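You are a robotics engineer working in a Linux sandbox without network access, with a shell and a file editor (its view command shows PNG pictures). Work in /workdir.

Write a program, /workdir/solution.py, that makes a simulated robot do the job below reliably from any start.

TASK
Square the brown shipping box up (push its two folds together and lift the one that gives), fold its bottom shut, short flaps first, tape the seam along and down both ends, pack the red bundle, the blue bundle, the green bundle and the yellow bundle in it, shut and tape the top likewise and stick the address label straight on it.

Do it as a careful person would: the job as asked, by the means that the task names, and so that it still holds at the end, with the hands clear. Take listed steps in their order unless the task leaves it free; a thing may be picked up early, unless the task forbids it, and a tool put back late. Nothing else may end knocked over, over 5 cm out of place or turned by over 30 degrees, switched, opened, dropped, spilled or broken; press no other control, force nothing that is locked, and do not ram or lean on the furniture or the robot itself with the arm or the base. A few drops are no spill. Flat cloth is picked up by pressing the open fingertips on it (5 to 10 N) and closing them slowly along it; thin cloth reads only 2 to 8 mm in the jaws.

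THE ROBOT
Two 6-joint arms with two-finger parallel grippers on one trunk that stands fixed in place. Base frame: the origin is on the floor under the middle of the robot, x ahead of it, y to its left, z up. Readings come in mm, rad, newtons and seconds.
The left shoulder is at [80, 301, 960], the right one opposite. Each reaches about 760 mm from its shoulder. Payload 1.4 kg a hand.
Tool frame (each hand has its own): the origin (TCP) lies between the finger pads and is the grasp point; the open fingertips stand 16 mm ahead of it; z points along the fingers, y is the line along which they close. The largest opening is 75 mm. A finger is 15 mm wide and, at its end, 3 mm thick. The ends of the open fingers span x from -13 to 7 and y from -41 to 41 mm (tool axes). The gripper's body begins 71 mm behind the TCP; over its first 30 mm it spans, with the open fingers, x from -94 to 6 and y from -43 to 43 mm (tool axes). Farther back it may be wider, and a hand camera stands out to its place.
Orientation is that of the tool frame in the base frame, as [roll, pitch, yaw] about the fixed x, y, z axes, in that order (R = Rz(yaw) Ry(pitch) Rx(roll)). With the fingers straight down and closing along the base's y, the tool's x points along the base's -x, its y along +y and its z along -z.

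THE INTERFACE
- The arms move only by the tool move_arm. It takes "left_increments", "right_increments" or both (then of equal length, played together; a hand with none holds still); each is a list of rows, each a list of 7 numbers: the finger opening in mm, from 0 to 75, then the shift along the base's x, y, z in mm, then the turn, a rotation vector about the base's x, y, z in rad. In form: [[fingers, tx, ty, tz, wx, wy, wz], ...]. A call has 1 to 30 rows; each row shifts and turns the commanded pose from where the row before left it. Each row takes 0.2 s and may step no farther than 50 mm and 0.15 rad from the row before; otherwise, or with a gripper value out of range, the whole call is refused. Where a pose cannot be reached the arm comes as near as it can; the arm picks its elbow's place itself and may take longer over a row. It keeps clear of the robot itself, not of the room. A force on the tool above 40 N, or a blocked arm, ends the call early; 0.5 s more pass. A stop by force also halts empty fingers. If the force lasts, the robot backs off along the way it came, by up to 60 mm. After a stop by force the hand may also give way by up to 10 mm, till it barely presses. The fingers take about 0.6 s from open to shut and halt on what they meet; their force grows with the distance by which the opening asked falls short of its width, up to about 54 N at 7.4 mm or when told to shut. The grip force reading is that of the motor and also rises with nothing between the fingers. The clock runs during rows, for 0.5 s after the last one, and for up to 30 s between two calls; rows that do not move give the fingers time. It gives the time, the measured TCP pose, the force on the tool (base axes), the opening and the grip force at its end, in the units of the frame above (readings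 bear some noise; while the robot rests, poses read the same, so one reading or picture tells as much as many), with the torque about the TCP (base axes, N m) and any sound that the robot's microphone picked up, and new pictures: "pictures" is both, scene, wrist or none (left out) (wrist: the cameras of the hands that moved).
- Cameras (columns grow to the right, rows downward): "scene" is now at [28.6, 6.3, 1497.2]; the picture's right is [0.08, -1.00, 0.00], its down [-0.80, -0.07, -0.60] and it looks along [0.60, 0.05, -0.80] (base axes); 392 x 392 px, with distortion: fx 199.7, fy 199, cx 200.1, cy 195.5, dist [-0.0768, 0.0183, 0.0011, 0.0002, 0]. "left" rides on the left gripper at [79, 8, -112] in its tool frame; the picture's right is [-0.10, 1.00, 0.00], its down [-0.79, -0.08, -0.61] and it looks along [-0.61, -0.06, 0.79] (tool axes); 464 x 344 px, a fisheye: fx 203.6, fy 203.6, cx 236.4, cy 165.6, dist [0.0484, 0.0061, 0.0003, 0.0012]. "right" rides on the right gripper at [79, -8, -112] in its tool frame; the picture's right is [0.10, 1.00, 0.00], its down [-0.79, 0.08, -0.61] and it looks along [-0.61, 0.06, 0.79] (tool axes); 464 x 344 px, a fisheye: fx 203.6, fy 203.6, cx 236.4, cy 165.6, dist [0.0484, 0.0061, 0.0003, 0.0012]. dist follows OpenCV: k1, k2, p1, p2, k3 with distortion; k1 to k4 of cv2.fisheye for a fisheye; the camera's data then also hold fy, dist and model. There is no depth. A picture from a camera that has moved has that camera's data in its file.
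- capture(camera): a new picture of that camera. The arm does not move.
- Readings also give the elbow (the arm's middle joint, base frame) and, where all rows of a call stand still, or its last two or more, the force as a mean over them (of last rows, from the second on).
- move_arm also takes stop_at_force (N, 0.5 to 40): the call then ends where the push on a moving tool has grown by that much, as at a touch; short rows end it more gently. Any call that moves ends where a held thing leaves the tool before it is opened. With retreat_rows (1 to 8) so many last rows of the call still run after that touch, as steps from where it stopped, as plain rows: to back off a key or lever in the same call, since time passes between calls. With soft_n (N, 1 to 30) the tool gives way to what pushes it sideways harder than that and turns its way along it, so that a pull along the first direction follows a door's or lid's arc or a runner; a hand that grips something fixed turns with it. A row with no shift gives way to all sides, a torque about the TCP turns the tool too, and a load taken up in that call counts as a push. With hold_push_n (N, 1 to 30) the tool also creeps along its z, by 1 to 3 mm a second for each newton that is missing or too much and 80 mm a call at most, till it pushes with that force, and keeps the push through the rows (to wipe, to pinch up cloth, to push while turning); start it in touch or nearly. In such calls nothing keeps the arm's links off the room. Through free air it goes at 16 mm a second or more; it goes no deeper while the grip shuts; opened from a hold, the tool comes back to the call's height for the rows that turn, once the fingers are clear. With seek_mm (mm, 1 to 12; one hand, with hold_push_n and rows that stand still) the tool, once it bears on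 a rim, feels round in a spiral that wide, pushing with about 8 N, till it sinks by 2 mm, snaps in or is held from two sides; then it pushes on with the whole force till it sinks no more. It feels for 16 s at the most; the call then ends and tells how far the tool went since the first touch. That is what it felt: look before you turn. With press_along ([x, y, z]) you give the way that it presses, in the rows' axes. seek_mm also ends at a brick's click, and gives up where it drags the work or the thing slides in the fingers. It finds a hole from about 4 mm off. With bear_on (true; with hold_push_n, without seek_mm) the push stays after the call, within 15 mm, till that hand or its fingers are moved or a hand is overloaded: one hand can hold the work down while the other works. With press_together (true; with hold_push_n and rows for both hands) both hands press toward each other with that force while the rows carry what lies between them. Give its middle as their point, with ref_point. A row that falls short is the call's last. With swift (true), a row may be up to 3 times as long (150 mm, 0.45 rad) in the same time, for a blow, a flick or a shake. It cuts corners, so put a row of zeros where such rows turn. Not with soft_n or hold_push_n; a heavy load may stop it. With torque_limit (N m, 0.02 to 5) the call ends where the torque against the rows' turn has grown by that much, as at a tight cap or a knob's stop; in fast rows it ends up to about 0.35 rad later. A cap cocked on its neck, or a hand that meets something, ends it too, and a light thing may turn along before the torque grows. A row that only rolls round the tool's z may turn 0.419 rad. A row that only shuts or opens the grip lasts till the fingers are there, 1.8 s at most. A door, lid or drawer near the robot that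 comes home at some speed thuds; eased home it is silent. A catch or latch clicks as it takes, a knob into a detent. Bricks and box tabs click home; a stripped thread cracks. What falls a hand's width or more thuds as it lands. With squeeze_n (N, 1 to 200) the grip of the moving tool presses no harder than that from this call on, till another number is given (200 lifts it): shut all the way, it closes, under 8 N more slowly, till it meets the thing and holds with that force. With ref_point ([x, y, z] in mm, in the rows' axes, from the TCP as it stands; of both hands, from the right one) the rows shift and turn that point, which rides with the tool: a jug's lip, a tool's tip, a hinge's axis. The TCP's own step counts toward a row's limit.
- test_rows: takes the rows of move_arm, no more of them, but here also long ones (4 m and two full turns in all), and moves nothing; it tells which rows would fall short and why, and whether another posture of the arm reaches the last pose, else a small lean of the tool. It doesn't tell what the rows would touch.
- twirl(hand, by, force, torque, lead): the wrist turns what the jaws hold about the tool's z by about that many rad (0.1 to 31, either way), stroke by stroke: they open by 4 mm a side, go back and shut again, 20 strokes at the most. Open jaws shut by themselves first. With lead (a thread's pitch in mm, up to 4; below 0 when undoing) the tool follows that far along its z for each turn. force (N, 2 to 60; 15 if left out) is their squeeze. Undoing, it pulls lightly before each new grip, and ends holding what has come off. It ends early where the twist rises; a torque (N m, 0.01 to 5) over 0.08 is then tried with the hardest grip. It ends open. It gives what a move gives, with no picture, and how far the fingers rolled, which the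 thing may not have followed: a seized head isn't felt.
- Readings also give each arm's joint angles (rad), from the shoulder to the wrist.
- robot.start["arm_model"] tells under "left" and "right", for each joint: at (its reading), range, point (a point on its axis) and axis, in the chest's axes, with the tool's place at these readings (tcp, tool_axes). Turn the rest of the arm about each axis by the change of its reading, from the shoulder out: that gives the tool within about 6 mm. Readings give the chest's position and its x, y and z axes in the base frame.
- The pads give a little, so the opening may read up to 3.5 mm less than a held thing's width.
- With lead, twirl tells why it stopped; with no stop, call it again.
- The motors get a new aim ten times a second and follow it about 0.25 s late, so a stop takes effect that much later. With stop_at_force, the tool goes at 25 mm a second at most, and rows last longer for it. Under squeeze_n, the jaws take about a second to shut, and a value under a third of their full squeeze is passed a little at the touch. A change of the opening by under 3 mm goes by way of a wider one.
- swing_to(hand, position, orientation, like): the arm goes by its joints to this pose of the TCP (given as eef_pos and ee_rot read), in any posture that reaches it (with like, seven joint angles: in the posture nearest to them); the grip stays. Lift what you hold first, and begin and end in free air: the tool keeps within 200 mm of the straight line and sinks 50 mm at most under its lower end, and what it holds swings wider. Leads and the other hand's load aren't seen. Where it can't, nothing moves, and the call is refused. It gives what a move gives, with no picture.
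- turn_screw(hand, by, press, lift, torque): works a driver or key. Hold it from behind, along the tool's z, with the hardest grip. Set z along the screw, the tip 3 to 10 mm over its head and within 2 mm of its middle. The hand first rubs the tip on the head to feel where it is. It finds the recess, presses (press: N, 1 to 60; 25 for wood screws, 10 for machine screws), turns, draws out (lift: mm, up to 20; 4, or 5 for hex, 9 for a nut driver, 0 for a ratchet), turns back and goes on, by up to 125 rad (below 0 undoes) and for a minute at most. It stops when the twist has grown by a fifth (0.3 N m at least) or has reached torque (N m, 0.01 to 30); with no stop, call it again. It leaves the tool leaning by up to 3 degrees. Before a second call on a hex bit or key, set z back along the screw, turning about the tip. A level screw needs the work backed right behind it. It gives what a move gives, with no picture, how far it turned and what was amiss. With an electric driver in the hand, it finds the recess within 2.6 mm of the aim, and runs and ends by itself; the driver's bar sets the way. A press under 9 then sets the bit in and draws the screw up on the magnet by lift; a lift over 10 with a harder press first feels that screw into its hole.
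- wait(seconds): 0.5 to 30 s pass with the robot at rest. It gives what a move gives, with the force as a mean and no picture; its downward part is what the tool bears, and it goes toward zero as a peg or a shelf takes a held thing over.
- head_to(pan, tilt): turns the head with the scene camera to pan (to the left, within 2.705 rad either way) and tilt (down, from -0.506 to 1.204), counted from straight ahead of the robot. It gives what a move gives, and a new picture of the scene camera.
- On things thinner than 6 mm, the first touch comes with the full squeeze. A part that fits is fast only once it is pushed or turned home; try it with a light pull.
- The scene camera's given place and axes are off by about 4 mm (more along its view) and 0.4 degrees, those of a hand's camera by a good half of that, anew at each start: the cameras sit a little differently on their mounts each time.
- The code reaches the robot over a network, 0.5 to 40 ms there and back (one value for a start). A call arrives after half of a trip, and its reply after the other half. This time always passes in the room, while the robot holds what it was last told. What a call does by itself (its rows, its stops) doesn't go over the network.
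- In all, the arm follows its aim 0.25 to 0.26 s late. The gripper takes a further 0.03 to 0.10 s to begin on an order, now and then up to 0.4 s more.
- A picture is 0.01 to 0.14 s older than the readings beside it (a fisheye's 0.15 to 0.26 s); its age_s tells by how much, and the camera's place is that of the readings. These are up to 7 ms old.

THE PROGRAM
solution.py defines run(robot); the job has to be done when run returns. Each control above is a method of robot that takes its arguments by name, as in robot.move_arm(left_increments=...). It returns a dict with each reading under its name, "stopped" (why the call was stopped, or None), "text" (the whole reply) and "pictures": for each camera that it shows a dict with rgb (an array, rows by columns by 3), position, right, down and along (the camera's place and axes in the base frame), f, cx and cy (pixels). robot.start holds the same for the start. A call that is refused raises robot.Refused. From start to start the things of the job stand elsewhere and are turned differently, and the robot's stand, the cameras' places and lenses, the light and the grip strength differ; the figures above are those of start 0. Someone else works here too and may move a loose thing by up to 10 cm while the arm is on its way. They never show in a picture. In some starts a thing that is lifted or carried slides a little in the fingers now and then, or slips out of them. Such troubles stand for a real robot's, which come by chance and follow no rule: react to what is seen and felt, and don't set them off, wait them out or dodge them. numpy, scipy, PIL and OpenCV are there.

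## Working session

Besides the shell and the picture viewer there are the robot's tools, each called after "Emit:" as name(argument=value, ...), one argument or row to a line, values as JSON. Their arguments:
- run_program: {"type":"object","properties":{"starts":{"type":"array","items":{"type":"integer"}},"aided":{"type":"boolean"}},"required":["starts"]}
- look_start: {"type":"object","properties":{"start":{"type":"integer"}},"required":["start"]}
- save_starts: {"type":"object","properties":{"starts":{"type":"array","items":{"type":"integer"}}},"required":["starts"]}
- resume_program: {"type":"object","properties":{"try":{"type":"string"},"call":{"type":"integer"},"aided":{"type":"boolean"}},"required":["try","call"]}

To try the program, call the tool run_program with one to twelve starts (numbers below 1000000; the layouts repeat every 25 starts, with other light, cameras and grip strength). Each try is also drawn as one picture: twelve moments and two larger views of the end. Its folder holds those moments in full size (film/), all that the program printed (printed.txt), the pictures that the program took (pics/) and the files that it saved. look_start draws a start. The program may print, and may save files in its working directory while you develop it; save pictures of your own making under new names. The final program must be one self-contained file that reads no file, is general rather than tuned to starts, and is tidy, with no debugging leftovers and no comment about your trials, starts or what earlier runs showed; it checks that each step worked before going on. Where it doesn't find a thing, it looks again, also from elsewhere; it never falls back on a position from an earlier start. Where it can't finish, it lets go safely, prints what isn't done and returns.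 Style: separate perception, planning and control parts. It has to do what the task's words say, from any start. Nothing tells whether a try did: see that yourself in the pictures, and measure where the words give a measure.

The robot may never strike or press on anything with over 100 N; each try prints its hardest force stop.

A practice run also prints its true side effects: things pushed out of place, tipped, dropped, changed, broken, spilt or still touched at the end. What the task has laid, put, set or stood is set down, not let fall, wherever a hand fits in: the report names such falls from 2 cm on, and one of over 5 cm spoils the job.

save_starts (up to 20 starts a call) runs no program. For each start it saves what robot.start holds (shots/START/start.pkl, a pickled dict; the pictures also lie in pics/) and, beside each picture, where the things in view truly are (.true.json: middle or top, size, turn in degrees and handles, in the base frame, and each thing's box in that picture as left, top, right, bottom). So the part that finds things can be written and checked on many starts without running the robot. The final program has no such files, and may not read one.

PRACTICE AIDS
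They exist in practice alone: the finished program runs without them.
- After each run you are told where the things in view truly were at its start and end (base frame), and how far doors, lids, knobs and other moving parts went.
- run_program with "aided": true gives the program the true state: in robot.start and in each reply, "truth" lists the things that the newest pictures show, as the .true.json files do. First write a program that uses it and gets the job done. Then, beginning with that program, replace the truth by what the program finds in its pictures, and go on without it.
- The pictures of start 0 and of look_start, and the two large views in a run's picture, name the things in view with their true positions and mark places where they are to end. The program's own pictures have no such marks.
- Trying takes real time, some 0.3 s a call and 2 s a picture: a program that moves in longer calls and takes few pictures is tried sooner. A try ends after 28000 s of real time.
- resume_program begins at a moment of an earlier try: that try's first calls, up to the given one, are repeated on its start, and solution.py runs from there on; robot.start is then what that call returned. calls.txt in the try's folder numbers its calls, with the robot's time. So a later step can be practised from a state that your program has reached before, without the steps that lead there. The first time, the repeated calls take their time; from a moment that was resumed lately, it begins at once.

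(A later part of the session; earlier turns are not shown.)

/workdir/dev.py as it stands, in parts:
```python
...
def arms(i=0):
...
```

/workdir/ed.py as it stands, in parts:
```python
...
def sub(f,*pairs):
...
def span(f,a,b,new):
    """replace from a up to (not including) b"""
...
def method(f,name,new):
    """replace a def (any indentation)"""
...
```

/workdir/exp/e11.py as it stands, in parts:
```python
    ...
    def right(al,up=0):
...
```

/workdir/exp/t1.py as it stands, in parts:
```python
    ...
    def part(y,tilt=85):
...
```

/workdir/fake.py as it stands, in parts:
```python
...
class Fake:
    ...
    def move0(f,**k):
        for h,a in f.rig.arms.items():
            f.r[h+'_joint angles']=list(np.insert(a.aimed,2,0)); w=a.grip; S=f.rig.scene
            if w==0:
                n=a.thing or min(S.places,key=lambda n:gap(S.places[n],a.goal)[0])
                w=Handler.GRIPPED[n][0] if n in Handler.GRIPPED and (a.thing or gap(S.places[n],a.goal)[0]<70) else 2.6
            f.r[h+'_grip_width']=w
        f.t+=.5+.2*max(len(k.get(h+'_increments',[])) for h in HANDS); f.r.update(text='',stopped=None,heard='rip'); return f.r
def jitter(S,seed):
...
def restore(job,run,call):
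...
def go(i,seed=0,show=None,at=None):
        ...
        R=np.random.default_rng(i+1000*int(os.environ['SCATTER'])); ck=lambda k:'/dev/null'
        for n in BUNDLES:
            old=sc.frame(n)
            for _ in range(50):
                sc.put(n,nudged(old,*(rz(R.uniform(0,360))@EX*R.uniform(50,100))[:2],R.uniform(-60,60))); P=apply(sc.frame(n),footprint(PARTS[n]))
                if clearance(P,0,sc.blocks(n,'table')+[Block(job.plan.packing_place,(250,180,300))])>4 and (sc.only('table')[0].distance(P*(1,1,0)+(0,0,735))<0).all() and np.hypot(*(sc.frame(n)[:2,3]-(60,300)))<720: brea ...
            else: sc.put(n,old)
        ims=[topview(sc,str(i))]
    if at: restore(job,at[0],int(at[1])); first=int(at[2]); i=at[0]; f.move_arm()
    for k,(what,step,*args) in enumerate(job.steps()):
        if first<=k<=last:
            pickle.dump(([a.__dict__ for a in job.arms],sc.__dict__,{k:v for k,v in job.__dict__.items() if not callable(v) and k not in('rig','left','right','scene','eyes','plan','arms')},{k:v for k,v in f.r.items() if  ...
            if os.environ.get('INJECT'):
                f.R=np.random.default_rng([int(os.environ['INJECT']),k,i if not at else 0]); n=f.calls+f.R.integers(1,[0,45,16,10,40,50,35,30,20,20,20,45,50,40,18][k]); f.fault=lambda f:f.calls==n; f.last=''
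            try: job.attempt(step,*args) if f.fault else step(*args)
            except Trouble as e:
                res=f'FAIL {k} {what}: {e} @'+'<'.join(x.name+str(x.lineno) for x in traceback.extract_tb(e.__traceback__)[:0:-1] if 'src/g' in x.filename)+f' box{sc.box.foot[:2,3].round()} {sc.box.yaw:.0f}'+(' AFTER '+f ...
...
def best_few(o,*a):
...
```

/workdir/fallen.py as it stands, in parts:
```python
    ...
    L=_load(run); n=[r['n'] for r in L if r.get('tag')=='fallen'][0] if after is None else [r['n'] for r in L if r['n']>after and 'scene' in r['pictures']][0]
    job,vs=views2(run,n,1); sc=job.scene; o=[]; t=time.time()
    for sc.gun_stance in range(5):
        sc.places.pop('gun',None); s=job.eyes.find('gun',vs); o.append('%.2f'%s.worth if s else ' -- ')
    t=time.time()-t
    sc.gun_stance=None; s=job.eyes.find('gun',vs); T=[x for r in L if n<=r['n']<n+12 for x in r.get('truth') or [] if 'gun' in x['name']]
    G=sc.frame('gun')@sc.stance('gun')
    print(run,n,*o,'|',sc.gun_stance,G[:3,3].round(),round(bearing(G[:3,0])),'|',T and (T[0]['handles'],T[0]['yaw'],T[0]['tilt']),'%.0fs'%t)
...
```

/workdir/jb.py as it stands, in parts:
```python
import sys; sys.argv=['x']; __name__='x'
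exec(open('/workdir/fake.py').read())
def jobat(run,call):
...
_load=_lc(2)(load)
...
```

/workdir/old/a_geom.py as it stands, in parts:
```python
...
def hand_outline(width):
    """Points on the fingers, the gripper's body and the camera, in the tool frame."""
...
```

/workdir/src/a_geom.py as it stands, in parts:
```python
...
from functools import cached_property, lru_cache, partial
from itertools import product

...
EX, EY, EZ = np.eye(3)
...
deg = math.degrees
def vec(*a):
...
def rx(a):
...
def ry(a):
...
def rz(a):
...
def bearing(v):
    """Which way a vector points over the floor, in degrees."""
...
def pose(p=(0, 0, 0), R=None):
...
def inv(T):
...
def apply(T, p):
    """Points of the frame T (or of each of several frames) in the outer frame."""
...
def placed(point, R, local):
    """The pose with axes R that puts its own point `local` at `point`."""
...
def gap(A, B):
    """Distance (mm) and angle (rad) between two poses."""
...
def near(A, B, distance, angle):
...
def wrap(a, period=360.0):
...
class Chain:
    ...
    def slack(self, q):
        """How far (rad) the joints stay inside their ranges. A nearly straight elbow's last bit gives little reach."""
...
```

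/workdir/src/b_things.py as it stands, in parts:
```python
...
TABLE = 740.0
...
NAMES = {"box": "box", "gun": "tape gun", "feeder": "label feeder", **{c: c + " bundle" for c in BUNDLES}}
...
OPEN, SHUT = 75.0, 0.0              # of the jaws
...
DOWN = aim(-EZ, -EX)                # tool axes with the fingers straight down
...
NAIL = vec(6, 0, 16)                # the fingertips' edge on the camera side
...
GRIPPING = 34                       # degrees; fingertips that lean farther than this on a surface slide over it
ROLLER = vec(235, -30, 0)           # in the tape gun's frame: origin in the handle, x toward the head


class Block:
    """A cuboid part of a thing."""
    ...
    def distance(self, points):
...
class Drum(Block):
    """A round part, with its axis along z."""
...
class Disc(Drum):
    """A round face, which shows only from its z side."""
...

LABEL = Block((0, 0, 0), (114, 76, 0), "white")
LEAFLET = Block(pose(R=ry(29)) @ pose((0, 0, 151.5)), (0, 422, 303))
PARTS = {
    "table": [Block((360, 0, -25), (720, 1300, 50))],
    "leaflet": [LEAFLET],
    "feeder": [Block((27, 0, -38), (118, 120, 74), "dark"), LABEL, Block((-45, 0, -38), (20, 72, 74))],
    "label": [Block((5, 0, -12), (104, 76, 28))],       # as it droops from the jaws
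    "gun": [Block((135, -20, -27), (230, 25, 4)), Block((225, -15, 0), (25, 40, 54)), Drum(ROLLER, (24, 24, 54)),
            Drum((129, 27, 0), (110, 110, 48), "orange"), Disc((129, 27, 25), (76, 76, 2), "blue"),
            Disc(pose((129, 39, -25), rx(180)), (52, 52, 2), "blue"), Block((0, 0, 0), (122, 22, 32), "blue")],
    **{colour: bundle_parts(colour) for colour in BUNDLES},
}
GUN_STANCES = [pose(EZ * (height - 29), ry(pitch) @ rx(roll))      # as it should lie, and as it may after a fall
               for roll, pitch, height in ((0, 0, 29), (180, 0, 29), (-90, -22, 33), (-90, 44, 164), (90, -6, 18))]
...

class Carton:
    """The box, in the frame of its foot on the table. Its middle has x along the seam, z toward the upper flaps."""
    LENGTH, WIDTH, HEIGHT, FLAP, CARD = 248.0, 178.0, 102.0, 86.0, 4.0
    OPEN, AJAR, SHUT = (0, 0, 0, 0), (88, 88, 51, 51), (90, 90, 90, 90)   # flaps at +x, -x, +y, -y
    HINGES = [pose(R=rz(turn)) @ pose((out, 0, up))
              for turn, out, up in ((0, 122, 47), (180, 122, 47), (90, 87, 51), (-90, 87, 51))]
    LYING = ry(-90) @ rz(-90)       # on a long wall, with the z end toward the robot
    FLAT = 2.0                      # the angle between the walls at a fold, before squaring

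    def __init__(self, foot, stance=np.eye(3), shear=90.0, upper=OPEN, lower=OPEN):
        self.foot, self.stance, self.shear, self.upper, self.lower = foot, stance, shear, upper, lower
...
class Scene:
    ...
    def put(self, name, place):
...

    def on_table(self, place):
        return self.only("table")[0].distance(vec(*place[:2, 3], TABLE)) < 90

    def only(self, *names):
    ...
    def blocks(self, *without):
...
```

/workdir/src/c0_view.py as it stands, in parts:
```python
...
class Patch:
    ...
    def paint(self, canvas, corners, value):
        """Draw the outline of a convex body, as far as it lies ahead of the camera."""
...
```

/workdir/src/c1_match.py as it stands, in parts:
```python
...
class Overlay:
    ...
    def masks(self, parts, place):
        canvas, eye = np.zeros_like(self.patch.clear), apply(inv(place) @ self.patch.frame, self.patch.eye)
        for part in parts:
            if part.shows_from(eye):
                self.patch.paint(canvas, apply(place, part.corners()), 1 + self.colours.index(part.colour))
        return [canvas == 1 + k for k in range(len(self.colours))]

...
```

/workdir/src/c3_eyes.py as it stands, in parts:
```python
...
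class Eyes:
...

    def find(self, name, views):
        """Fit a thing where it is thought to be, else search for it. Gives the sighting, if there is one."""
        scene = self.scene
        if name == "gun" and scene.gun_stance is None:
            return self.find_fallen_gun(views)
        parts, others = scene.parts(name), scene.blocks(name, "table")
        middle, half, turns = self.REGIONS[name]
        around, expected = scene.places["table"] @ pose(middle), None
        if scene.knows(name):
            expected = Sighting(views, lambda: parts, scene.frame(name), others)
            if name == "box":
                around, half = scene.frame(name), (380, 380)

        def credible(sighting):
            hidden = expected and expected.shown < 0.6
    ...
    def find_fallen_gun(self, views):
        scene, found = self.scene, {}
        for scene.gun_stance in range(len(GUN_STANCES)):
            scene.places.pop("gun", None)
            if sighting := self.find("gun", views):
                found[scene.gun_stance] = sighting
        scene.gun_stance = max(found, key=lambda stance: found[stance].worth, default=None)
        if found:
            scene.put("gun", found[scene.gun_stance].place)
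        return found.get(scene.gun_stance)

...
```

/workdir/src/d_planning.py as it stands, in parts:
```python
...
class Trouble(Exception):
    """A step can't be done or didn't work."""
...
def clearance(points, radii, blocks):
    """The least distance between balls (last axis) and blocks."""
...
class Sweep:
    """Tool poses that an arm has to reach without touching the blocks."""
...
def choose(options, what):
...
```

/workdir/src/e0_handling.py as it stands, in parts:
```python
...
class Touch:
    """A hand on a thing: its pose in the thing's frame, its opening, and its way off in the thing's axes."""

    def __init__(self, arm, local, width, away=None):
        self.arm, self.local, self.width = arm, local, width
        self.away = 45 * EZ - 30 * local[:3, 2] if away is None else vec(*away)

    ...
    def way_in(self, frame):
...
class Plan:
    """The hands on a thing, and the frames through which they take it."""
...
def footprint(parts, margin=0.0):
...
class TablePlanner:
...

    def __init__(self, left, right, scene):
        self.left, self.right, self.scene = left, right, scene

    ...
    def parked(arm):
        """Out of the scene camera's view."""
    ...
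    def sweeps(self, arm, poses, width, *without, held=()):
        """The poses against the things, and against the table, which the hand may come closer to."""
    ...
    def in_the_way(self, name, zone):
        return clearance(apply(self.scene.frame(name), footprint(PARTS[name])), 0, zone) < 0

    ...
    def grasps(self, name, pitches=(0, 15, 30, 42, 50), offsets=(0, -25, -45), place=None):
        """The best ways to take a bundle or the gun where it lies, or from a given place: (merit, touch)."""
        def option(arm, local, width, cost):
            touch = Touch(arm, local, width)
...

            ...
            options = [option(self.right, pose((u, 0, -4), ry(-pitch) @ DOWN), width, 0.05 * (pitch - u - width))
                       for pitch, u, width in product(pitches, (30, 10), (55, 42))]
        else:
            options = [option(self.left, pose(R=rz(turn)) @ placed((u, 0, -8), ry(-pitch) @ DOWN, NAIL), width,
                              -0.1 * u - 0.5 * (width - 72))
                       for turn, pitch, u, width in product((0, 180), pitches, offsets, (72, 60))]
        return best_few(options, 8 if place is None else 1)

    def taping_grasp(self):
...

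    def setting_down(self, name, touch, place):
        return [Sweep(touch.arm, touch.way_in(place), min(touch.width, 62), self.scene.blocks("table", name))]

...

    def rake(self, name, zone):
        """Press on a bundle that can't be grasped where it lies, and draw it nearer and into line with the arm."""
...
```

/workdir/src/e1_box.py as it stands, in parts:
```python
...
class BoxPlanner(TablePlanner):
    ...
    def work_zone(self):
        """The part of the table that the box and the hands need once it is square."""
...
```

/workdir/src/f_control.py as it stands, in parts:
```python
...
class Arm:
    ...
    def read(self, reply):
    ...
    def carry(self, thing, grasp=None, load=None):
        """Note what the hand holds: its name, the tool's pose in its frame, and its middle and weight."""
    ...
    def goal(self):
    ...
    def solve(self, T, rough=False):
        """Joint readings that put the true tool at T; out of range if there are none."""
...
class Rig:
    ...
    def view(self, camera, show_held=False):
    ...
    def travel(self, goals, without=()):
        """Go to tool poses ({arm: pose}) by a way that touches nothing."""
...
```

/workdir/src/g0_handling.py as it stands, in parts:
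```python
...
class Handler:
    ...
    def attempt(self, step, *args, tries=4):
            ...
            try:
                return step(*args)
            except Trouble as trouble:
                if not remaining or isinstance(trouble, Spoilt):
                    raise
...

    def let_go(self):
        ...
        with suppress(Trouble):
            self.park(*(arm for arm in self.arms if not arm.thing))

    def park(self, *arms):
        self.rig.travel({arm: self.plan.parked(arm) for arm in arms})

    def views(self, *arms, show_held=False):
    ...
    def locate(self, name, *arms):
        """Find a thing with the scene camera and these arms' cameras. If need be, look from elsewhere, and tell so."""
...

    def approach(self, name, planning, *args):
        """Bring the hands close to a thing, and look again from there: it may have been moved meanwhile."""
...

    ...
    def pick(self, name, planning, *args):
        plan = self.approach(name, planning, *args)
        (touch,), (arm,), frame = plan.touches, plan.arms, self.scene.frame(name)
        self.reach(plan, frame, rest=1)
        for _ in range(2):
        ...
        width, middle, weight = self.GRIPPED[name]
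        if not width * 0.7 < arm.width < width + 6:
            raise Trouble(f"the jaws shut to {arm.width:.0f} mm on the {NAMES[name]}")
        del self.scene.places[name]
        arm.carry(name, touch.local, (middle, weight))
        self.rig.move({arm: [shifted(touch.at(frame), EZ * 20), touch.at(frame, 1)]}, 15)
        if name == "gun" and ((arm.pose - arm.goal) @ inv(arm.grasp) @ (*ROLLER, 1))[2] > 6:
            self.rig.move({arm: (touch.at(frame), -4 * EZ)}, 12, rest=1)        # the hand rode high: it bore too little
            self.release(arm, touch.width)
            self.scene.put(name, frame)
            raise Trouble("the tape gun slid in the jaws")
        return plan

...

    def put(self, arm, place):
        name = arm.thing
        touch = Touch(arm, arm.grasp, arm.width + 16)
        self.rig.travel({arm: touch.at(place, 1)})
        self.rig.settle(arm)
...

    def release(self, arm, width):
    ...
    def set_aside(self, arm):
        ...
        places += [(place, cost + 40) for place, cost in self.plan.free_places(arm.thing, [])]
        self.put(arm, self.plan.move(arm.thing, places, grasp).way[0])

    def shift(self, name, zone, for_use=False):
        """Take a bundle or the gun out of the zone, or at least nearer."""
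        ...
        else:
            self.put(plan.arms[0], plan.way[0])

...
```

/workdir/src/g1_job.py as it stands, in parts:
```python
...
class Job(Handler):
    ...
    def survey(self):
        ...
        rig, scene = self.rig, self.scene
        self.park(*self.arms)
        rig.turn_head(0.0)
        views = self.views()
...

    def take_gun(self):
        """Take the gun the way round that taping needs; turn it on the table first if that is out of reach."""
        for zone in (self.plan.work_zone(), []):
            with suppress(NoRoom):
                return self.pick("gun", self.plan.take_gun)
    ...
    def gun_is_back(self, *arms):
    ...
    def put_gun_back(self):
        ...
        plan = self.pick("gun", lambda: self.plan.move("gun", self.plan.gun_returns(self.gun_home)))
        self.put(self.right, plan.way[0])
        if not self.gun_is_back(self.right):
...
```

```bash
cd /workdir && cat > tmp/e.py <<'E'
exec(open('/workdir/ed.py').read())
span('b_','GUN_STANCES = [','BODY = ','')
sub('b_','''

class Carton:''','''

def propped(lean, toward):
    """The tape gun, tipped up off its side plate over the edge that lies at that bearing."""
    corners, R = np.vstack([part.corners() for part in PARTS["gun"]]), rz(toward) @ ry(lean) @ rz(-toward)
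    edge = corners[(corners @ R[2]).argmin()]
    return placed((*edge[:2], corners[:, 2].min()), R, edge)


GUN_EDGES = (112, 46, -96)          # those that it can stand on: roll and handle, roll and head, belly
GUN_STANCES = [pose(), propped(180, 90), *(propped(90, edge) for edge in GUN_EDGES)]    # the first is the right one


class Carton:''')
sub('c3','''        if name == "gun" and scene.gun_stance is None:
            return self.find_fallen_gun(views)
        parts, others = scene.parts(name), scene.blocks(name, "table")
''','''        if name == "gun" and scene.gun_stance is None:
            return self.find_fallen_gun(views)
        parts, others = scene.parts(name), scene.blocks(name, "table", *behind)
''','def find(self, name, views):','def find(self, name, views, behind=()):','self.find("gun", views):','self.find("gun", views, ["leaflet"]):')
E
python3 tmp/e.py
sed -i "s/s=job.eyes.find('gun',vs); o/s=job.eyes.find('gun',vs,['leaflet']); o/; s/^    G=sc.frame/    if not s: print(run,o); continue\n    G=sc.frame/" fallen.py
sed -i "s/o=\[\]; t=time.time()/o=[]; t=time.time()\n    if sc.box.shear<10: sc.box=None/" fallen.py
python3 fallen.py
```

```text
065_start0 69 0.69 0.59  --  0.55  --  | 0 [ 496. -118.  769.] -103 | [] 1s
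065_start2 67 0.44 0.52 0.63 0.44 0.58 | 2 [ 605. -359.  773.] 116 | [] 1s
065_start6 65  --  0.49 0.69 0.44 0.63 | 2 [ 543. -345.  773.] 120 | [] 1s
065_start8 69 0.68 0.55 0.43 0.59 0.37 | 0 [ 573. -222.  769.] -85 | [] 1s
065_start11 64 0.51 0.51 0.65 0.71 0.54 | 3 [ 494. -276.  909.] 83 | [] 1s
065_start12 70 0.48 0.51  --   --   --  | 1 [ 678. -145.  767.] -121 | [] 1s
065_start36 64 0.45 0.40 0.64 0.63 0.59 | 2 [ 550. -265.  773.] 149 | [] 1s
064_start86 [' -- ', ' -- ', ' -- ', ' -- ', ' -- ']
063_start60 200 0.76 0.62 0.47 0.54 0.52 | 0 [ 522. -600.  769.] 61 | ([[525.0, -607.0, 769.0]], 59.0, 0) 1s
064_start60 639 0.67 0.49  --  0.46  --  | 0 [ 567. -314.  769.] -59 | ([[573.0, -313.0, 769.0]], -58.0, 0) 1s
```

View /workdir/tmp/a.png

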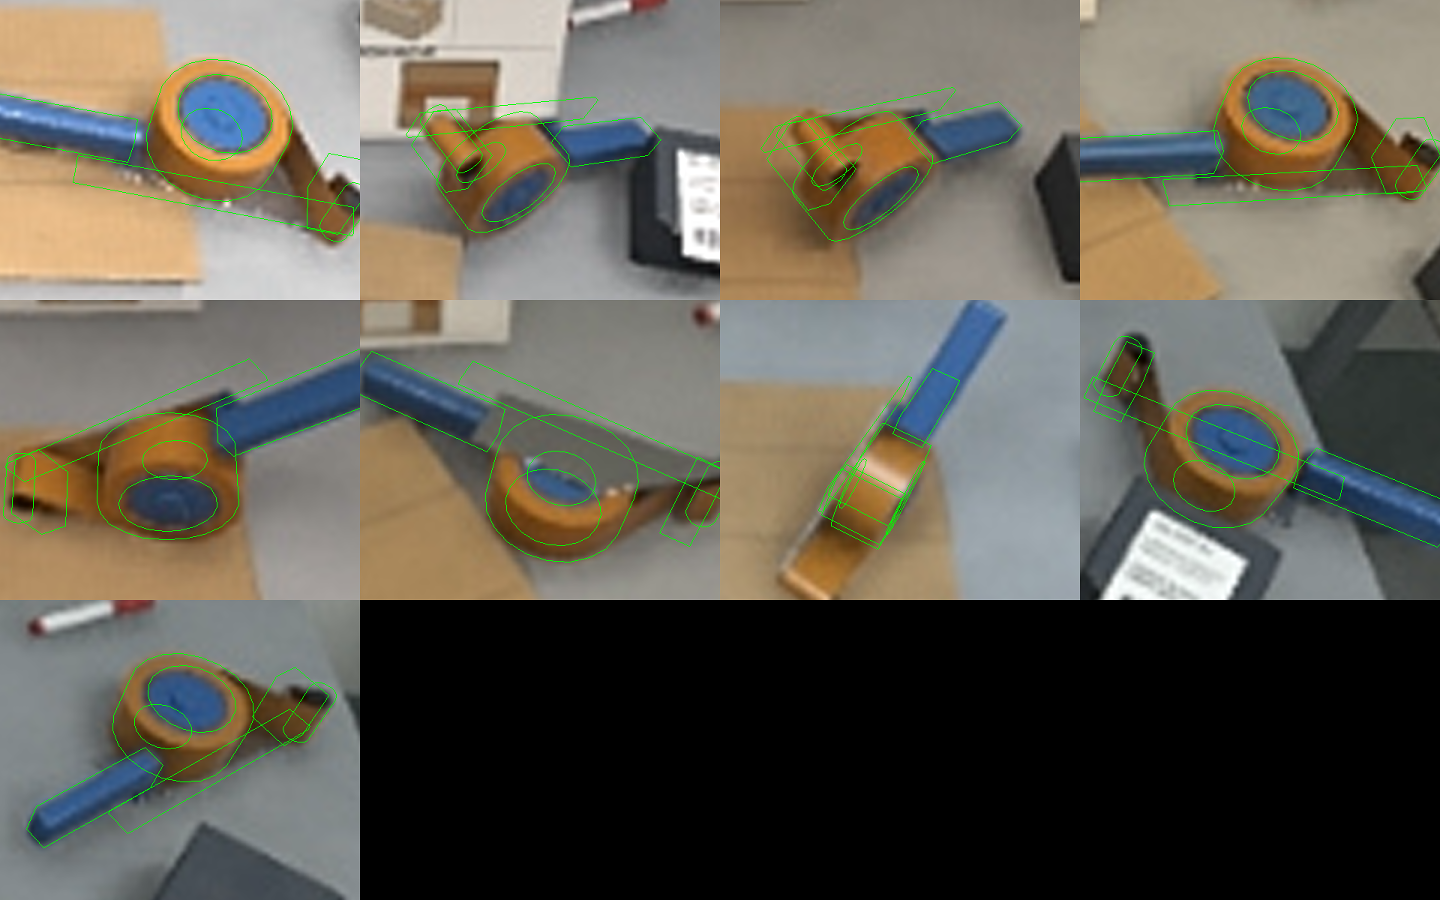

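```bash
cd /workdir && cat > tmp/e.py <<'E'
exec(open('/workdir/ed.py').read())
sub('b_','''            Disc(pose((129, 39, -25), rx(180)), (52, 52, 2), "blue"), Block((0, 0, 0), (122, 22, 32), "blue")],''',
'''            Disc(pose((129, 27, -25), rx(180)), (76, 76, 2), "blue"), Disc(pose((135, -4, -28), rx(180)), (200, 56, 2)),
            HANDLE],''','''LABEL = Block(''','''HANDLE = Block((0, 0, 0), (122, 22, 32), "blue")
LABEL = Block(''')
sub('c1','''                self.patch.paint(canvas, apply(place, part.corners()), 1 + self.colours.index(part.colour))''',
'''                self.patch.paint(canvas, apply(place, part.corners()), [None, *self.colours].index(part.colour))''')
E
python3 tmp/e.py; python3 - <<'E'
exec(open('/workdir/jb.py').read())
L=_load('064_start86'); print([(r['n'],list(r['pictures'])) for r in L if r['n']>260 and r['pictures']][:14])
E
python3 fallen.py
```

```text
[(268, ['scene']), (269, ['scene']), (270, ['scene']), (271, ['scene']), (272, ['scene']), (274, ['scene']), (276, ['right']), (279, ['scene']), (281, ['right']), (283, ['scene']), (285, ['scene']), (286, ['scene']), (288, ['scene']), (290, ['scene'])]
065_start0 69 0.69 0.62  --  0.55  --  | 0 [ 496. -118.  769.] -103 | [] 1s
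065_start2 67 0.44 0.39 0.63 0.44 0.62 | 2 [ 605. -359.  773.] 116 | [] 1s
065_start6 65  --  0.43 0.69 0.44 0.66 | 2 [ 543. -345.  773.] 120 | [] 1s
065_start8 69 0.68 0.59 0.39 0.52 0.37 | 0 [ 573. -222.  769.] -85 | [] 1s
065_start11 64 0.51 0.47 0.65 0.71 0.59 | 3 [ 494. -276.  909.] 83 | [] 1s
065_start12 70 0.48 0.63  --   --   --  | 1 [ 679. -145.  767.] -120 | [] 1s
065_start36 64 0.45 0.53 0.64 0.72 0.59 | 3 [ 488. -239.  909.] 143 | [] 1s
064_start86 [' -- ', ' -- ', ' -- ', ' -- ', ' -- ']
063_start60 200 0.76 0.63 0.47 0.54 0.45 | 0 [ 522. -600.  769.] 61 | ([[525.0, -607.0, 769.0]], 59.0, 0) 1s
064_start60 639 0.67 0.49 0.49 0.34  --  | 0 [ 567. -314.  769.] -59 | ([[573.0, -313.0, 769.0]], -58.0, 0) 1s
```

```bash
cd /workdir && C="064_start86:272 064_start86:274 064_start86:279" python3 fallen.py; cp tmp/a.png tmp/b.png; python3 show.py 064_start86 3 1.1 272 276 281
```

```text
064_start86 274  --   --   --  0.43  --  | 3 [ 520. -213.  909.] -25 | ([[649.0, -261.0, 772.0]], 158.0, 90) 1s
064_start86 279  --   --   --  0.43  --  | 3 [ 520. -213.  909.] -25 | ([[649.0, -261.0, 772.0]], 158.0, 90) 1s
064_start86 283  --   --  0.56  --   --  | 2 [ 646. -268.  773.] 157 | [] 1s
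```

View /workdir/tmp/a.png

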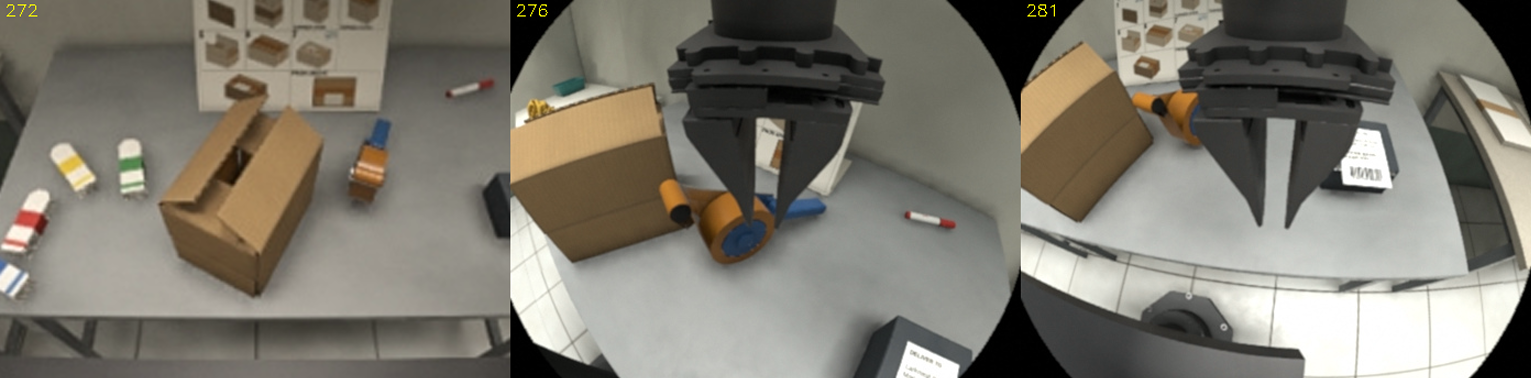

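```bash
cd /workdir && cat > tmp/e.py <<'E'
exec(open('/workdir/ed.py').read())
sub('b_','''            HANDLE],''','''            Block((0, 0, 0), (122, 22, 32), "blue")],''','''HANDLE = Block((0, 0, 0), (122, 22, 32), "blue")
''','','''x toward the head
''','''x toward the head
ROLL = vec(129, 27, 0)
''','Drum((129, 27, 0), (110, 110, 48), "orange"), Disc((129, 27, 25),','Drum(ROLL, (110, 110, 48), "orange"), Disc(ROLL + 25 * EZ,','pose((129, 27, -25), rx(180))','pose(ROLL - 25 * EZ, rx(180))')
sub('e0','''    def __init__(self, arm, local, width, away=None):
        self.arm, self.local, self.width = arm, local, width
''','''    def __init__(self, arm, local, width, away=None, thicker=6):
        self.arm, self.local, self.width = arm, local, width
        self.thicker = thicker      # by how much the thing may be thicker here than where it is usually held
''','''        return clearance(apply(self.scene.frame(name), footprint(PARTS[name])), 0, zone) < 0''','''        return clearance(apply(self.scene.frame(name), footprint(self.scene.parts(name))), 0, zone) < 0''',
'''                       for pitch, u, width in product(pitches, (30, 10), (55, 42))]
        else:
            options = [option(self.left, pose(R=rz(turn)) @ placed((u, 0, -8), ry(-pitch) @ DOWN, NAIL), width,
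                              -0.1 * u - 0.5 * (width - 72))
                       for turn, pitch, u, width in product((0, 180), pitches, offsets, (72, 60))]
        return best_few(options, 8 if place is None else 1)
''','''                       for pitch, u, width in product(pitches, (30, 10), (55, 42)) if not self.scene.gun_stance]
            return best_few(options, 8) or best_few(self.fallen_gun_grasps(pitches), 24)
        options = [option(self.left, pose(R=rz(turn)) @ placed((u, 0, -8), ry(-pitch) @ DOWN, NAIL), width,
                          -0.1 * u - 0.5 * (width - 72))
                   for turn, pitch, u, width in product((0, 180), pitches, offsets, (72, 60))]
        return best_few(options, 8 if place is None else 1)

    def fallen_gun_grasps(self, pitches):
        """Options for taking the gun by its handle from any side, or by its roll if it stands on edge."""
        arm, frame, stance = self.right, self.scene.frame("gun"), self.scene.stance("gun")
        spots = [(EX * u, slant, abs(slant) / 5, 54) for u in (45, 10, -25) for slant in (0, -20, 20, -36, 36)]
        if abs(stance[2, 2]) < 0.5:
            spots.append((ROLL, 0, 32, OPEN))
        for (point, slant, short, width), turn, pitch in product(spots, (0, 180), pitches):
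            axes = rz(bearing(stance[:3, 0]) + turn) @ rx(slant) @ ry(-pitch) @ DOWN
            touch = Touch(arm, placed(apply(stance, point), axes, EZ * short), width, thicker=width - 34)
            way = touch.way_in(frame)
            yield touch, 0.3 * abs(slant) - 0.04 * point[0], [
                *self.sweeps(arm, way, width, "gun"), Sweep(arm, way, width, self.scene.only("gun"), gain=3.0)]
''')
span('e0','    def setting_down(','    def rake(','''    def leavings(self, name, touch):
        """Ways (touch, cost) to set a thing down. If the hand can't lay the gun flat, it lets it topple that way,
        or at least stands it on edge."""
        arm, grasp = touch.arm, inv(self.scene.stance(name)) @ touch.local
        body = apply(grasp, [point for point in hand_outline(OPEN) if point[2] < -30])
        if name != "gun" or body[:, 2].min() > -17:
            return [(Touch(arm, grasp, min(touch.width, 62)), 0)]
        stances = [(propped(lean, edge), cost) for lean, cost in ((25, 0), (40, 3), (55, 8), (90, 60)) for edge in GUN_EDGES]
        return [(Touch(arm, stance @ grasp, min(touch.width + 10, OPEN), 20 * EZ - 65 * (stance @ grasp)[:3, 2]), cost)
                for stance, cost in stances + [(GUN_STANCES[1], 120)] if apply(stance, body)[:, 2].min() > -17]

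    def move(self, name, places, grasps=None):
        """Take a thing to one of the places (with their costs). The plan's result is the touch that leaves it there."""
        def options(merit, touch):
            arm = touch.arm
            for leaving, awkward in leavings:
                reached = arm.chain.slack(arm.solve(frames @ leaving.local, rough=True)) > 0
                for place, cost in list(compress(places, reached))[:2000 // len(leavings) // max(8, len(grasps))]:
                    yield (Plan([touch], [place], leaving), cost + awkward - merit,
                           [Sweep(arm, leaving.way_in(place), leaving.width, self.scene.blocks("table", name))])

        now = grasps[0][1].arm.goal if grasps else self.scene.frame(name)
        places = sorted(((place, cost + 0.01 * gap(now, place)[0]) for place, cost in places), key=lambda p: p[1])
        frames, grasps = np.reshape([place for place, _ in places], (-1, 4, 4)), grasps or self.grasps(name)
        return choose((option for grasp in grasps for option in options(*grasp)), f"move the {NAMES[name]}")

'''.replace('arm = touch.arm\n','arm, leavings = touch.arm, self.leavings(name, touch)\n'))
sub('g0','''        if not width * 0.7 < arm.width < width + 6:''','''        if not width * 0.7 < arm.width < width + touch.thicker:''',
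'''        del self.scene.places[name]
        arm.carry(name, touch.local, (middle, weight))
''','''        arm.carry(name, inv(self.scene.stance(name)) @ touch.local, (middle, weight))
        self.scene.take(name)
''','''        (touch,), (arm,), frame = plan.touches, plan.arms, self.scene.frame(name)
''','''        (touch,), (arm,), frame, stance = plan.touches, plan.arms, self.scene.frame(name), self.scene.gun_stance
''','''            self.scene.put(name, frame)
            raise''','''            self.scene.places[name], self.scene.gun_stance = frame, stance
            raise''',
'''    def put(self, arm, place):
        name = arm.thing
        touch = Touch(arm, arm.grasp, arm.width + 16)
''','''    def put(self, plan):
        (arm,), (place,), touch = plan.arms, plan.way, plan.result
        name, flat = arm.thing, near(touch.local, arm.grasp, 1, 0.01)
''','''        self.release(arm, touch.width)
        self.scene.put(name, place)
''','''        self.release(arm, arm.width + 16 if flat else touch.width)
        self.scene.put(name, place)
        if name == "gun" and flat:
            self.scene.gun_stance = 0
''','self.put(arm, self.plan.move(arm.thing, places, grasp).way[0])','self.put(self.plan.move(arm.thing, places, grasp))','self.put(plan.arms[0], plan.way[0])','self.put(plan)',
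'''            self.park(*(arm for arm in self.arms if not arm.thing))
''','''            self.park(*(arm for arm in self.arms if not arm.thing))
        if self.scene.gun_stance is None and not self.right.thing:
            self.eyes.find("gun", self.views())
''')
sub('b_','''    def on_table(self''','''    def take(self, name):
        del self.places[name]
        if name == "gun":
            self.gun_stance = None

    def on_table(self''')
sub('g1','self.put(self.right, plan.way[0])','self.put(plan)','''    def take_gun(self):
''','''    def lay_gun_flat(self):
        """After a fall the gun may be any way up. See which from two sides, and turn it back onto its side plate."""
        for _ in range(5):
            if self.scene.gun_stance != 0:
                self.right.grip = OPEN
                self.rig.travel({self.left: self.plan.parked(self.left), self.right: self.plan.GUN_LOOKOUT})
                self.scene.gun_stance = None
                self.locate("gun", self.right)
            if self.scene.gun_stance == 0:
                return
            self.shift("gun", [Drum(self.scene.box.foot, (350, 350, 200))])
        raise Trouble("the tape gun can't be laid the right way up")

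    def take_gun(self):
''','''        for zone in (self.plan.work_zone(), []):
''','''        self.lay_gun_flat()
        for zone in (self.plan.work_zone(), [], []):
''','''        self.park(*self.arms)
        if self.gun_is_back():''','''        self.lay_gun_flat()
        self.park(*self.arms)
        if self.gun_is_back():''')
sub('e0','''
    def __init__(self, left, right, scene):''','''    GUN_LOOKOUT = pose((370, -410, 1000), rz(35) @ ry(-15) @ DOWN)

    def __init__(self, left, right, scene):''')
sub('a_','import product','import compress, product')
E
python3 tmp/e.py; cat fake_eyes.py; head -20 src/a_geom.py; cat fk.sh mc.sh mcs.sh; cat exp/j.py; grep -n "def jobrun" -A28 exp/harness.py
```

```text
job.eyes.turned=lambda *a:True; job.eyes.grasp=lambda a,v:a.grasp
f.dropped={}
def _pk(n,v,p=None,sc=sc,f=f):
    if p is None:
        p=f.dropped.get(n)
        if p is None or (np.abs((inv(sc.box.foot)@p)[:2,3])>(100,70)).any(): return False
        y,_,l=Planner.SLOTS[len(sc.packed)]; p=sc.box.foot@pose((34,y,25+34*l))
    sc.packed[n]=inv(sc.box.foot)@p; return True
job.eyes.packed=_pk
job.views=lambda *a,**k:[None]
job.eyes.tape=lambda v,job=job:np.full(26,bool(job.right.thing))
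job.strips=[0]
def _fs(_f=job.finish_strip,job=job): _f(); job.strips[0]=1
job.finish_strip=_fs
def _tp(v,b,job=job): r=np.full(26,bool(job.strips[0])); job.strips[0]=0; return r
job.eyes.tape=_tp
job.eyes.find=lambda n,v,sc=sc,f=f:(n in f.dropped and sc.put(n,f.dropped.pop(n))) or sc.knows(n) and type('S',(),dict(shown=1.,worth=1.))

job.eyes.label=lambda v,g:g; job.eyes.label_taken=lambda v:True
def _tip(a,f,_f=job.tip,log=log,sc=sc):
    try: _f(a,f)
    except NoRoom as e: log.append('NOTRUE') if not a and sc.box.upright and sc.box.lower==sc.box.upper==Carton.OPEN else 0; raise
job.tip=_tip
def _rel(arm,w,_f=job.release,f=f):
    n=arm.thing; T=arm.goal@inv(arm.grasp); f.dropped[n]=pose((*T[:2,3],TABLE+(29 if n=='gun' else 17)),rz(bearing(T[:3,0]))); _f(arm,w); sys._getframe(1).f_code.co_name=="lower_bundle" or f.dropped.pop(n)
job.release=_rel
def _wait(s,_f=job.rig.wait,f=f):
    f.shear=90 if s==4 else f.shear; _f(s)
job.rig.wait=_wait
"""Square up a shipping box, shut and tape its bottom, pack four bundles, shut and tape its top, label it."""
import math
from contextlib import suppress
from functools import cached_property, lru_cache, partial
from itertools import compress, product

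import cv2
import numpy as np
from scipy.spatial.distance import cdist
from scipy.spatial.transform import Rotation

# ============================================================================
# Geometry
# ============================================================================
EX, EY, EZ = np.eye(3)
rad = math.radians
deg = math.degrees


def vec(*a):
# compact fake: only failures and unusual warnings
cd /workdir; python3 fake.py "$@" 2>&1 | sed "s/ [pd]:[a-z]*//g; s/'fold[0-9]*.fold:apart': -[1-4],\? \?//; s/'smooth[0-9]*.smooth:apart': -[1-5],\? \?//; s/'[a-z_0-9.]*:.slack': -1,\? \?//g" | grep -v "ok \({}\)\? t=" | tail -${T:-30}
# mc.sh A B : fake runs of synthetic layouts in the background -> tmp/mc.txt ; sh mcs.sh shows them
cd /workdir; nohup python3 fake.py "$@" > tmp/mc.txt 2>&1 &
cd /workdir; echo "done: $(grep -c 'cpu=' tmp/mc.txt) fail: $(grep -c FAIL tmp/mc.txt) running: $(pgrep -fc 'fake[.]py')"; sed "s/ [pd]:[a-z]*//g; s/ RAKE[0-9]*//g; s/'fold[0-9]*.fold:apart': -[1-4],\? \?//; s/'smooth[0-9]*.smooth:apart': -[1-5],\? \?//; s/'[a-z_0-9.]*:.slack': -1,\? \?//g" tmp/mc.txt | grep -v "ok \({}\)\? t=" | cut -c1-${W:-230}
_sh=Eyes.shear
def _s(e,*a):
    r=_sh(e,*a); print(f'[{PROXY.n}] shear {r:.0f}',angles()); return r
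Eyes.shear=_s
def main(P):
    jobrun(P,FIRST,LAST,after=lambda job,k:k>1 and snap(str(k)))
_tp=Eyes.tape
def _t(e,*a):
    r=_tp(*a); print(f'[{PROXY.n}] tape',''.join('.#'[int(x)] for x in r)); return r
Eyes.tape=_t
def inspect(job):
    box=job.scene.box
    for x,z,t in ((-190,100,-15),(-185,110,-10),(-180,120,-5),(-200,100,-25),(-175,125,0)):
        T=box.foot@pose((x,0,z),ry(t)@DOWN)
        with suppress(NoRoom):
            job.rig.travel({job.left:T}); job.rig.view('left'); PROXY.log[-1]['tag']='wall'; job.park(job.left); return print('inspected',x,z,t)
def main(P):
    job=jobrun(P,FIRST,LAST,after=lambda job,k:k>1 and snap(str(k)))
    if 0: inspect(job)
129:def jobrun(P,first=0,last=99,after=None):
130-    global VERBOSE
131-    job=Job(P); devrig(P,job=job)
132-    for k,(what,step,*args) in enumerate(job.steps()):
133-        if first<=k<=last:
134-            VERBOSE=k>0; print(f'== {k} {what} [{P.n}] t={job.rig.reply["time"]:.0f}'); job.attempt(step,*args,tries=TRIES)
135-            if after: after(job,k)
136-    return job
137-TRIES=3
```

```bash
cd /workdir && cat > tmp/e.py <<'E'
exec(open('/workdir/ed.py').read())
sub('g0','''        if self.scene.gun_stance is None and not self.right.thing:
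            self.eyes.find("gun", self.views())
''','','''            try:
                return step(*args)
''','''            try:
                self.seek_fallen_gun()
                return step(*args)
''','''    def approach(self''','''    def seek_fallen_gun(self):
        """If the gun has left the hand other than flat on the table, see from two sides which way up it is."""
        if self.scene.gun_stance is None and not self.right.thing:
            self.right.grip = OPEN
            self.park(*self.arms)
            views = self.views()
            self.eyes.find_fallen_gun(views)
            self.rig.travel({self.right: self.plan.GUN_LOOKOUT})
            self.eyes.find_fallen_gun([*views, self.rig.view("right")])

    def approach(self''')
method('g1','lay_gun_flat','''    def lay_gun_flat(self):
        """Turn a fallen gun back onto its side plate."""
        for _ in range(5):
            self.seek_fallen_gun()
            if self.scene.gun_stance == 0:
                return
            self.shift("gun", [Drum(self.scene.box.foot, (350, 350, 200))])
        raise Trouble("the tape gun can't be laid the right way up")
''')
E
python3 tmp/e.py
cat >> fake_eyes.py <<'E'
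def _land(T):
    up=T[2,:3]; lean=deg(math.acos(np.clip(up[2],-1,1))); to=bearing(-up)
    k=0 if lean<66 else 1 if lean>114 else 2+int(np.argmin([abs(wrap(to-e,360)) for e in GUN_EDGES]))
    P=T@inv(propped(lean,to) if k==0 else GUN_STANCES[k]); return k,pose((*P[:2,3],TABLE+29),rz(bearing(P[:3,0])))
f.stance=0
def _rel2(arm,w,_f=job.release,f=f,log=log,_land=_land):
    T=arm.goal@inv(arm.grasp); n=arm.thing; _f(arm,w)
    if n=='gun' and T[2,2]<.98: f.stance,f.dropped[n]=_land(T); log.append('lean%.0f>%d'%(deg(math.acos(np.clip(T[2,2],-1,1))),f.stance))
job.release=_rel2
def _ff(v,sc=sc,f=f):
    if 'gun' in f.dropped: sc.put('gun',f.dropped.pop('gun'))
    sc.gun_stance=f.stance
job.eyes.find_fallen_gun=_ff
E
python3 - <<'E'
s=open('/workdir/fake.py').read()
s=s.replace("    if at: restore(","""    if os.environ.get('FALL'):
        R=np.random.default_rng(i+1000*int(os.environ['FALL'])); ck=lambda k:'/dev/null'; f.stance=sc.gun_stance=int(R.choice([0,0,1,1,2,2,3,3,4])); del sc.places['gun']
        while True:
            G=pose((R.uniform(430,620),R.uniform(-420,-130),TABLE+29),rz(R.uniform(0,360)))@pose(-apply(sc.stance('gun'),(100,10,0))*(1,1,0)); P=apply(G,footprint(sc.parts('gun')))
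            if clearance(P,0,sc.blocks('table'))>2: break
        f.dropped['gun']=G; sc.gun_stance=None; H=G@GUN_STANCES[f.stance]; v=H[:3,3]-(60,-300,0); log.append('S%d r%.0f a%.0f'%(f.stance,np.hypot(*v[:2]),wrap(bearing(H[:3,0])-bearing(v),360)))
    if at: restore(""")
open('/workdir/fake.py','w').write(s)
E
ls tmp/ck | grep -c "_5.pkl"; time FALL=1 FROM=5 TO=5 python3 fake.py 0 1 2 3 4 5 6 7 8 9 10 11 12 13 14 100 101 102 103 104 105 106 107 108 2>&1 | cut -c1-230 | tail -30
```

```text
71
1/0 FAIL 5 taping the bottom: the jaws shut to 3 mm on the tape gun @pick134<shift178<lay_gun_flat270<take_gun275<tape318 box[440.  75.] -24 S4 r363 a-2  t=220 cpu=8
2/0 FAIL 5 taping the bottom: the jaws shut to 3 mm on the tape gun @pick134<shift178<lay_gun_flat270<take_gun275<tape318 box[435.  20.] -27 S2 r497 a155  t=244 cpu=9
0/0 ok S0 r473 a83 p:gun p:gun  t=326 cpu=23
3/0 FAIL 5 taping the bottom: the jaws shut to 3 mm on the tape gun @pick134<shift178<lay_gun_flat270<take_gun275<tape318 box[435.  20.] -27 S1 r494 a160 p:gun lean90>3  t=259 cpu=13
4/0 FAIL 5 taping the bottom: the jaws shut to 3 mm on the tape gun @pick134<shift178<lay_gun_flat270<take_gun275<tape318 box[455.  20.] -27 S3 r424 a113  t=236 cpu=8
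6/0 FAIL 5 taping the bottom: the jaws shut to 3 mm on the tape gun @pick134<shift178<lay_gun_flat270<take_gun275<tape318 box[435.  20.] -27 S2 r528 a121  t=249 cpu=10
7/0 ok S0 r492 a-82 p:gun  t=328 cpu=12
5/0 ok S1 r475 a48 p:gun lean55>0 p:gun p:gun  t=393 cpu=31
9/0 FAIL 5 taping the bottom: the jaws shut to 3 mm on the tape gun @pick134<shift178<lay_gun_flat270<take_gun275<tape318 box[435.  20.] -27 S3 r588 a155  t=248 cpu=11
10/0 FAIL 5 taping the bottom: the jaws shut to 3 mm on the tape gun @pick134<shift178<lay_gun_flat270<take_gun275<tape318 box[435.  20.] -27 S3 r547 a100  t=242 cpu=10
8/0 ok S1 r428 a-1 p:gun lean55>0 p:gun  t=370 cpu=38
12/0 FAIL 5 taping the bottom: the jaws shut to 3 mm on the tape gun @pick134<shift178<lay_gun_flat270<take_gun275<tape318 box[435.  20.] -27 S3 r529 a158  t=229 cpu=13
11/0 ok S1 r398 a44 p:gun lean55>0 p:gun  t=333 cpu=28
13/0 ok S0 r588 a-176 p:gun p:gun  t=325 cpu=17
14/0 ok S2 r405 a4 p:gun lean40>0 p:gun  t=338 cpu=17
100/0 FAIL 5 taping the bottom: the jaws shut to 3 mm on the tape gun @pick134<shift178<lay_gun_flat270<take_gun275<tape318 box[435.  20.] -27 S2 r328 a15  t=190 cpu=8
101/0 ok S0 r343 a-67 p:gun p:gun  t=294 cpu=16
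102/0 FAIL 5 taping the bottom: there is no room or reach to move the tape gun @<lambda>178<approach91<pick124<shift178<lay_gun_flat270<take_gun275<tape318 box[435.  20.] -27 S1 r497 a-160 p:gun lean90>3  t=207 cpu=18
104/0 FAIL 5 taping the bottom: the jaws shut to 3 mm on the tape gun @pick134<shift178<lay_gun_flat270<take_gun275<tape318 box[435.  20.] -27 S4 r647 a-164  t=188 cpu=7
105/0 FAIL 5 taping the bottom: the jaws shut to 3 mm on the tape gun @pick134<shift178<lay_gun_flat270<take_gun275<tape318 box[435.  20.] -27 S4 r550 a147  t=185 cpu=8
103/0 ok S1 r459 a68 p:gun lean55>0 p:gun p:gun  t=352 cpu=33
106/0 FAIL 5 taping the bottom: the jaws shut to 3 mm on the tape gun @pick134<shift178<lay_gun_flat270<take_gun275<tape318 box[435.  20.] -27 S1 r583 a137 p:gun lean90>3  t=210 cpu=16
107/0 FAIL 5 taping the bottom: the jaws shut to 3 mm on the tape gun @pick134<shift178<lay_gun_flat270<take_gun275<tape318 box[435.  20.] -27 S3 r568 a-118  t=203 cpu=10
108/0 FAIL 5 taping the bottom: the jaws shut to 3 mm on the tape gun @pick134<shift178<lay_gun_flat270<take_gun275<tape318 box[435.  20.] -27 S3 r447 a13  t=205 cpu=9
real	3m10.563s
user	6m10.874s
sys	0m3.410s
```

```bash
cd /workdir && python3 - <<'E'
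s=open('/workdir/fake.py').read()
s=s.replace("            f.r[h+'_grip_width']=w\n","                if h=='right' and min([b.distance(a.goal[:3,3]) for b in S.only('gun')]+[99])<5: w=22\n            f.r[h+'_grip_width']=w\n")
s=s.replace("        f.dropped['gun']=G; sc.gun_stance=None;","        job.tape=job.take_gun; f.dropped['gun']=G; sc.gun_stance=None;")
open('/workdir/fake.py','w').write(s)
E
time FALL=1 FROM=5 TO=5 python3 fake.py 1 2 3 4 6 9 10 12 100 102 104 105 106 107 108 109 110 111 112 113 114 115 116 117 2>&1 | sed 's/taping the bottom//; s/<take_gun.*box\[/[/' | cut -c1-200 | tail -30
```

```text
1/0 ok S4 r363 a-2 p:gun lean40>0 p:gun  t=250 cpu=7
2/0 ok S2 r497 a155 p:gun lean55>0 p:gun {'lay_gun_flat270.put:rfeeder': -3, 'lay_gun_flat270.put:rgun': 0} t=272 cpu=8
4/0 ok S3 r424 a113 p:gun lean55>0 p:gun  t=264 cpu=8
3/0 ok S1 r494 a160 p:gun lean90>3 p:gun lean55>0 p:gun  t=286 cpu=13
6/0 ok S2 r528 a121 p:gun lean40>0 p:gun {'lay_gun_flat270.put:rgun': -14} t=282 cpu=11
9/0 ok S3 r588 a155 p:gun lean25>0 p:gun {'lay_gun_flat270.put:rgun': -22} t=278 cpu=11
12/0 ok S3 r529 a158 p:gun lean40>0 p:gun {'lay_gun_flat270.put:rgun': -13} t=257 cpu=13
100/0 ok S2 r328 a15 p:gun lean25>0 p:gun {'lay_gun_flat270.put:rgun': -21} t=220 cpu=8
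10/0 FAIL 5 : there is no free way for the right arm @put155<shift184<lay_gun_flat270[435.  20.] -27
    right [ 597. -270.  999.] q[  7.  50.  31.  76. 118.  87.] slack j4:11@0 box:-2@0/[264 -70  28] apart [513.44]
    right [ 527. -242.  907.] q[  9.  14. 123.  -9.  81. -68.] slack j6:50@0  apart [515.67] S3 r547 a100 p:gun  t=244 cpu=37
102/0 FAIL 5 : there is no room or reach to move the tape gun @<lambda>178<approach91<pick124<shift178<lay_gun_flat270[435.  20.] -27 S1 r497 a-160 p:gun lean90>3  t=207 cpu=17
104/0 ok S4 r647 a-164 p:gun lean25>0 p:gun {'lay_gun_flat270.put:rfeeder': -4, 'lay_gun_flat270.put:rgun': -17} t=222 cpu=6
105/0 ok S4 r550 a147 p:gun lean55>0 p:gun {'lay_gun_flat270.put:rfeeder': -10} t=213 cpu=8
106/0 ok S1 r583 a137 p:gun lean90>3 p:gun lean40>0 p:gun {'lay_gun_flat270.put:rgun': -6} t=237 cpu=14
107/0 ok S3 r568 a-118 p:gun lean25>0 p:gun {'lay_gun_flat270.put:rgun': -23} t=232 cpu=10
108/0 ok S3 r447 a13 p:gun lean55>0 p:gun {'lay_gun_flat270.put:rfeeder': -21} t=234 cpu=9
109/0 ok S2 r314 a-47 p:gun lean40>0 p:gun {'lay_gun_flat270.put:rgun': -6} t=253 cpu=11
110/0 ok S3 r472 a-3 p:gun lean25>0 p:gun  t=219 cpu=8
111/0 ok S3 r559 a-170 p:gun lean25>0 p:gun {'lay_gun_flat270.put:rgun': -22} t=250 cpu=14
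112/0 ok S0 r588 a-173 p:gun p:gun  t=305 cpu=12
114/0 ok S0 r507 a-93 p:gun p:gun  t=203 cpu=8
113/0 ok S3 r521 a-152 p:gun lean25>0 p:gun {'lay_gun_flat270.put:rgun': -22} t=244 cpu=13
115/0 ok S0 r506 a157 p:gun p:gun  t=225 cpu=6
116/0 ok S0 r391 a-32 p:gun p:gun  t=223 cpu=10
117/0 ok S3 r490 a74 p:gun lean25>0 p:gun  t=215 cpu=8
real	2m19.748s
user	4m28.538s
sys	0m4.539s
```

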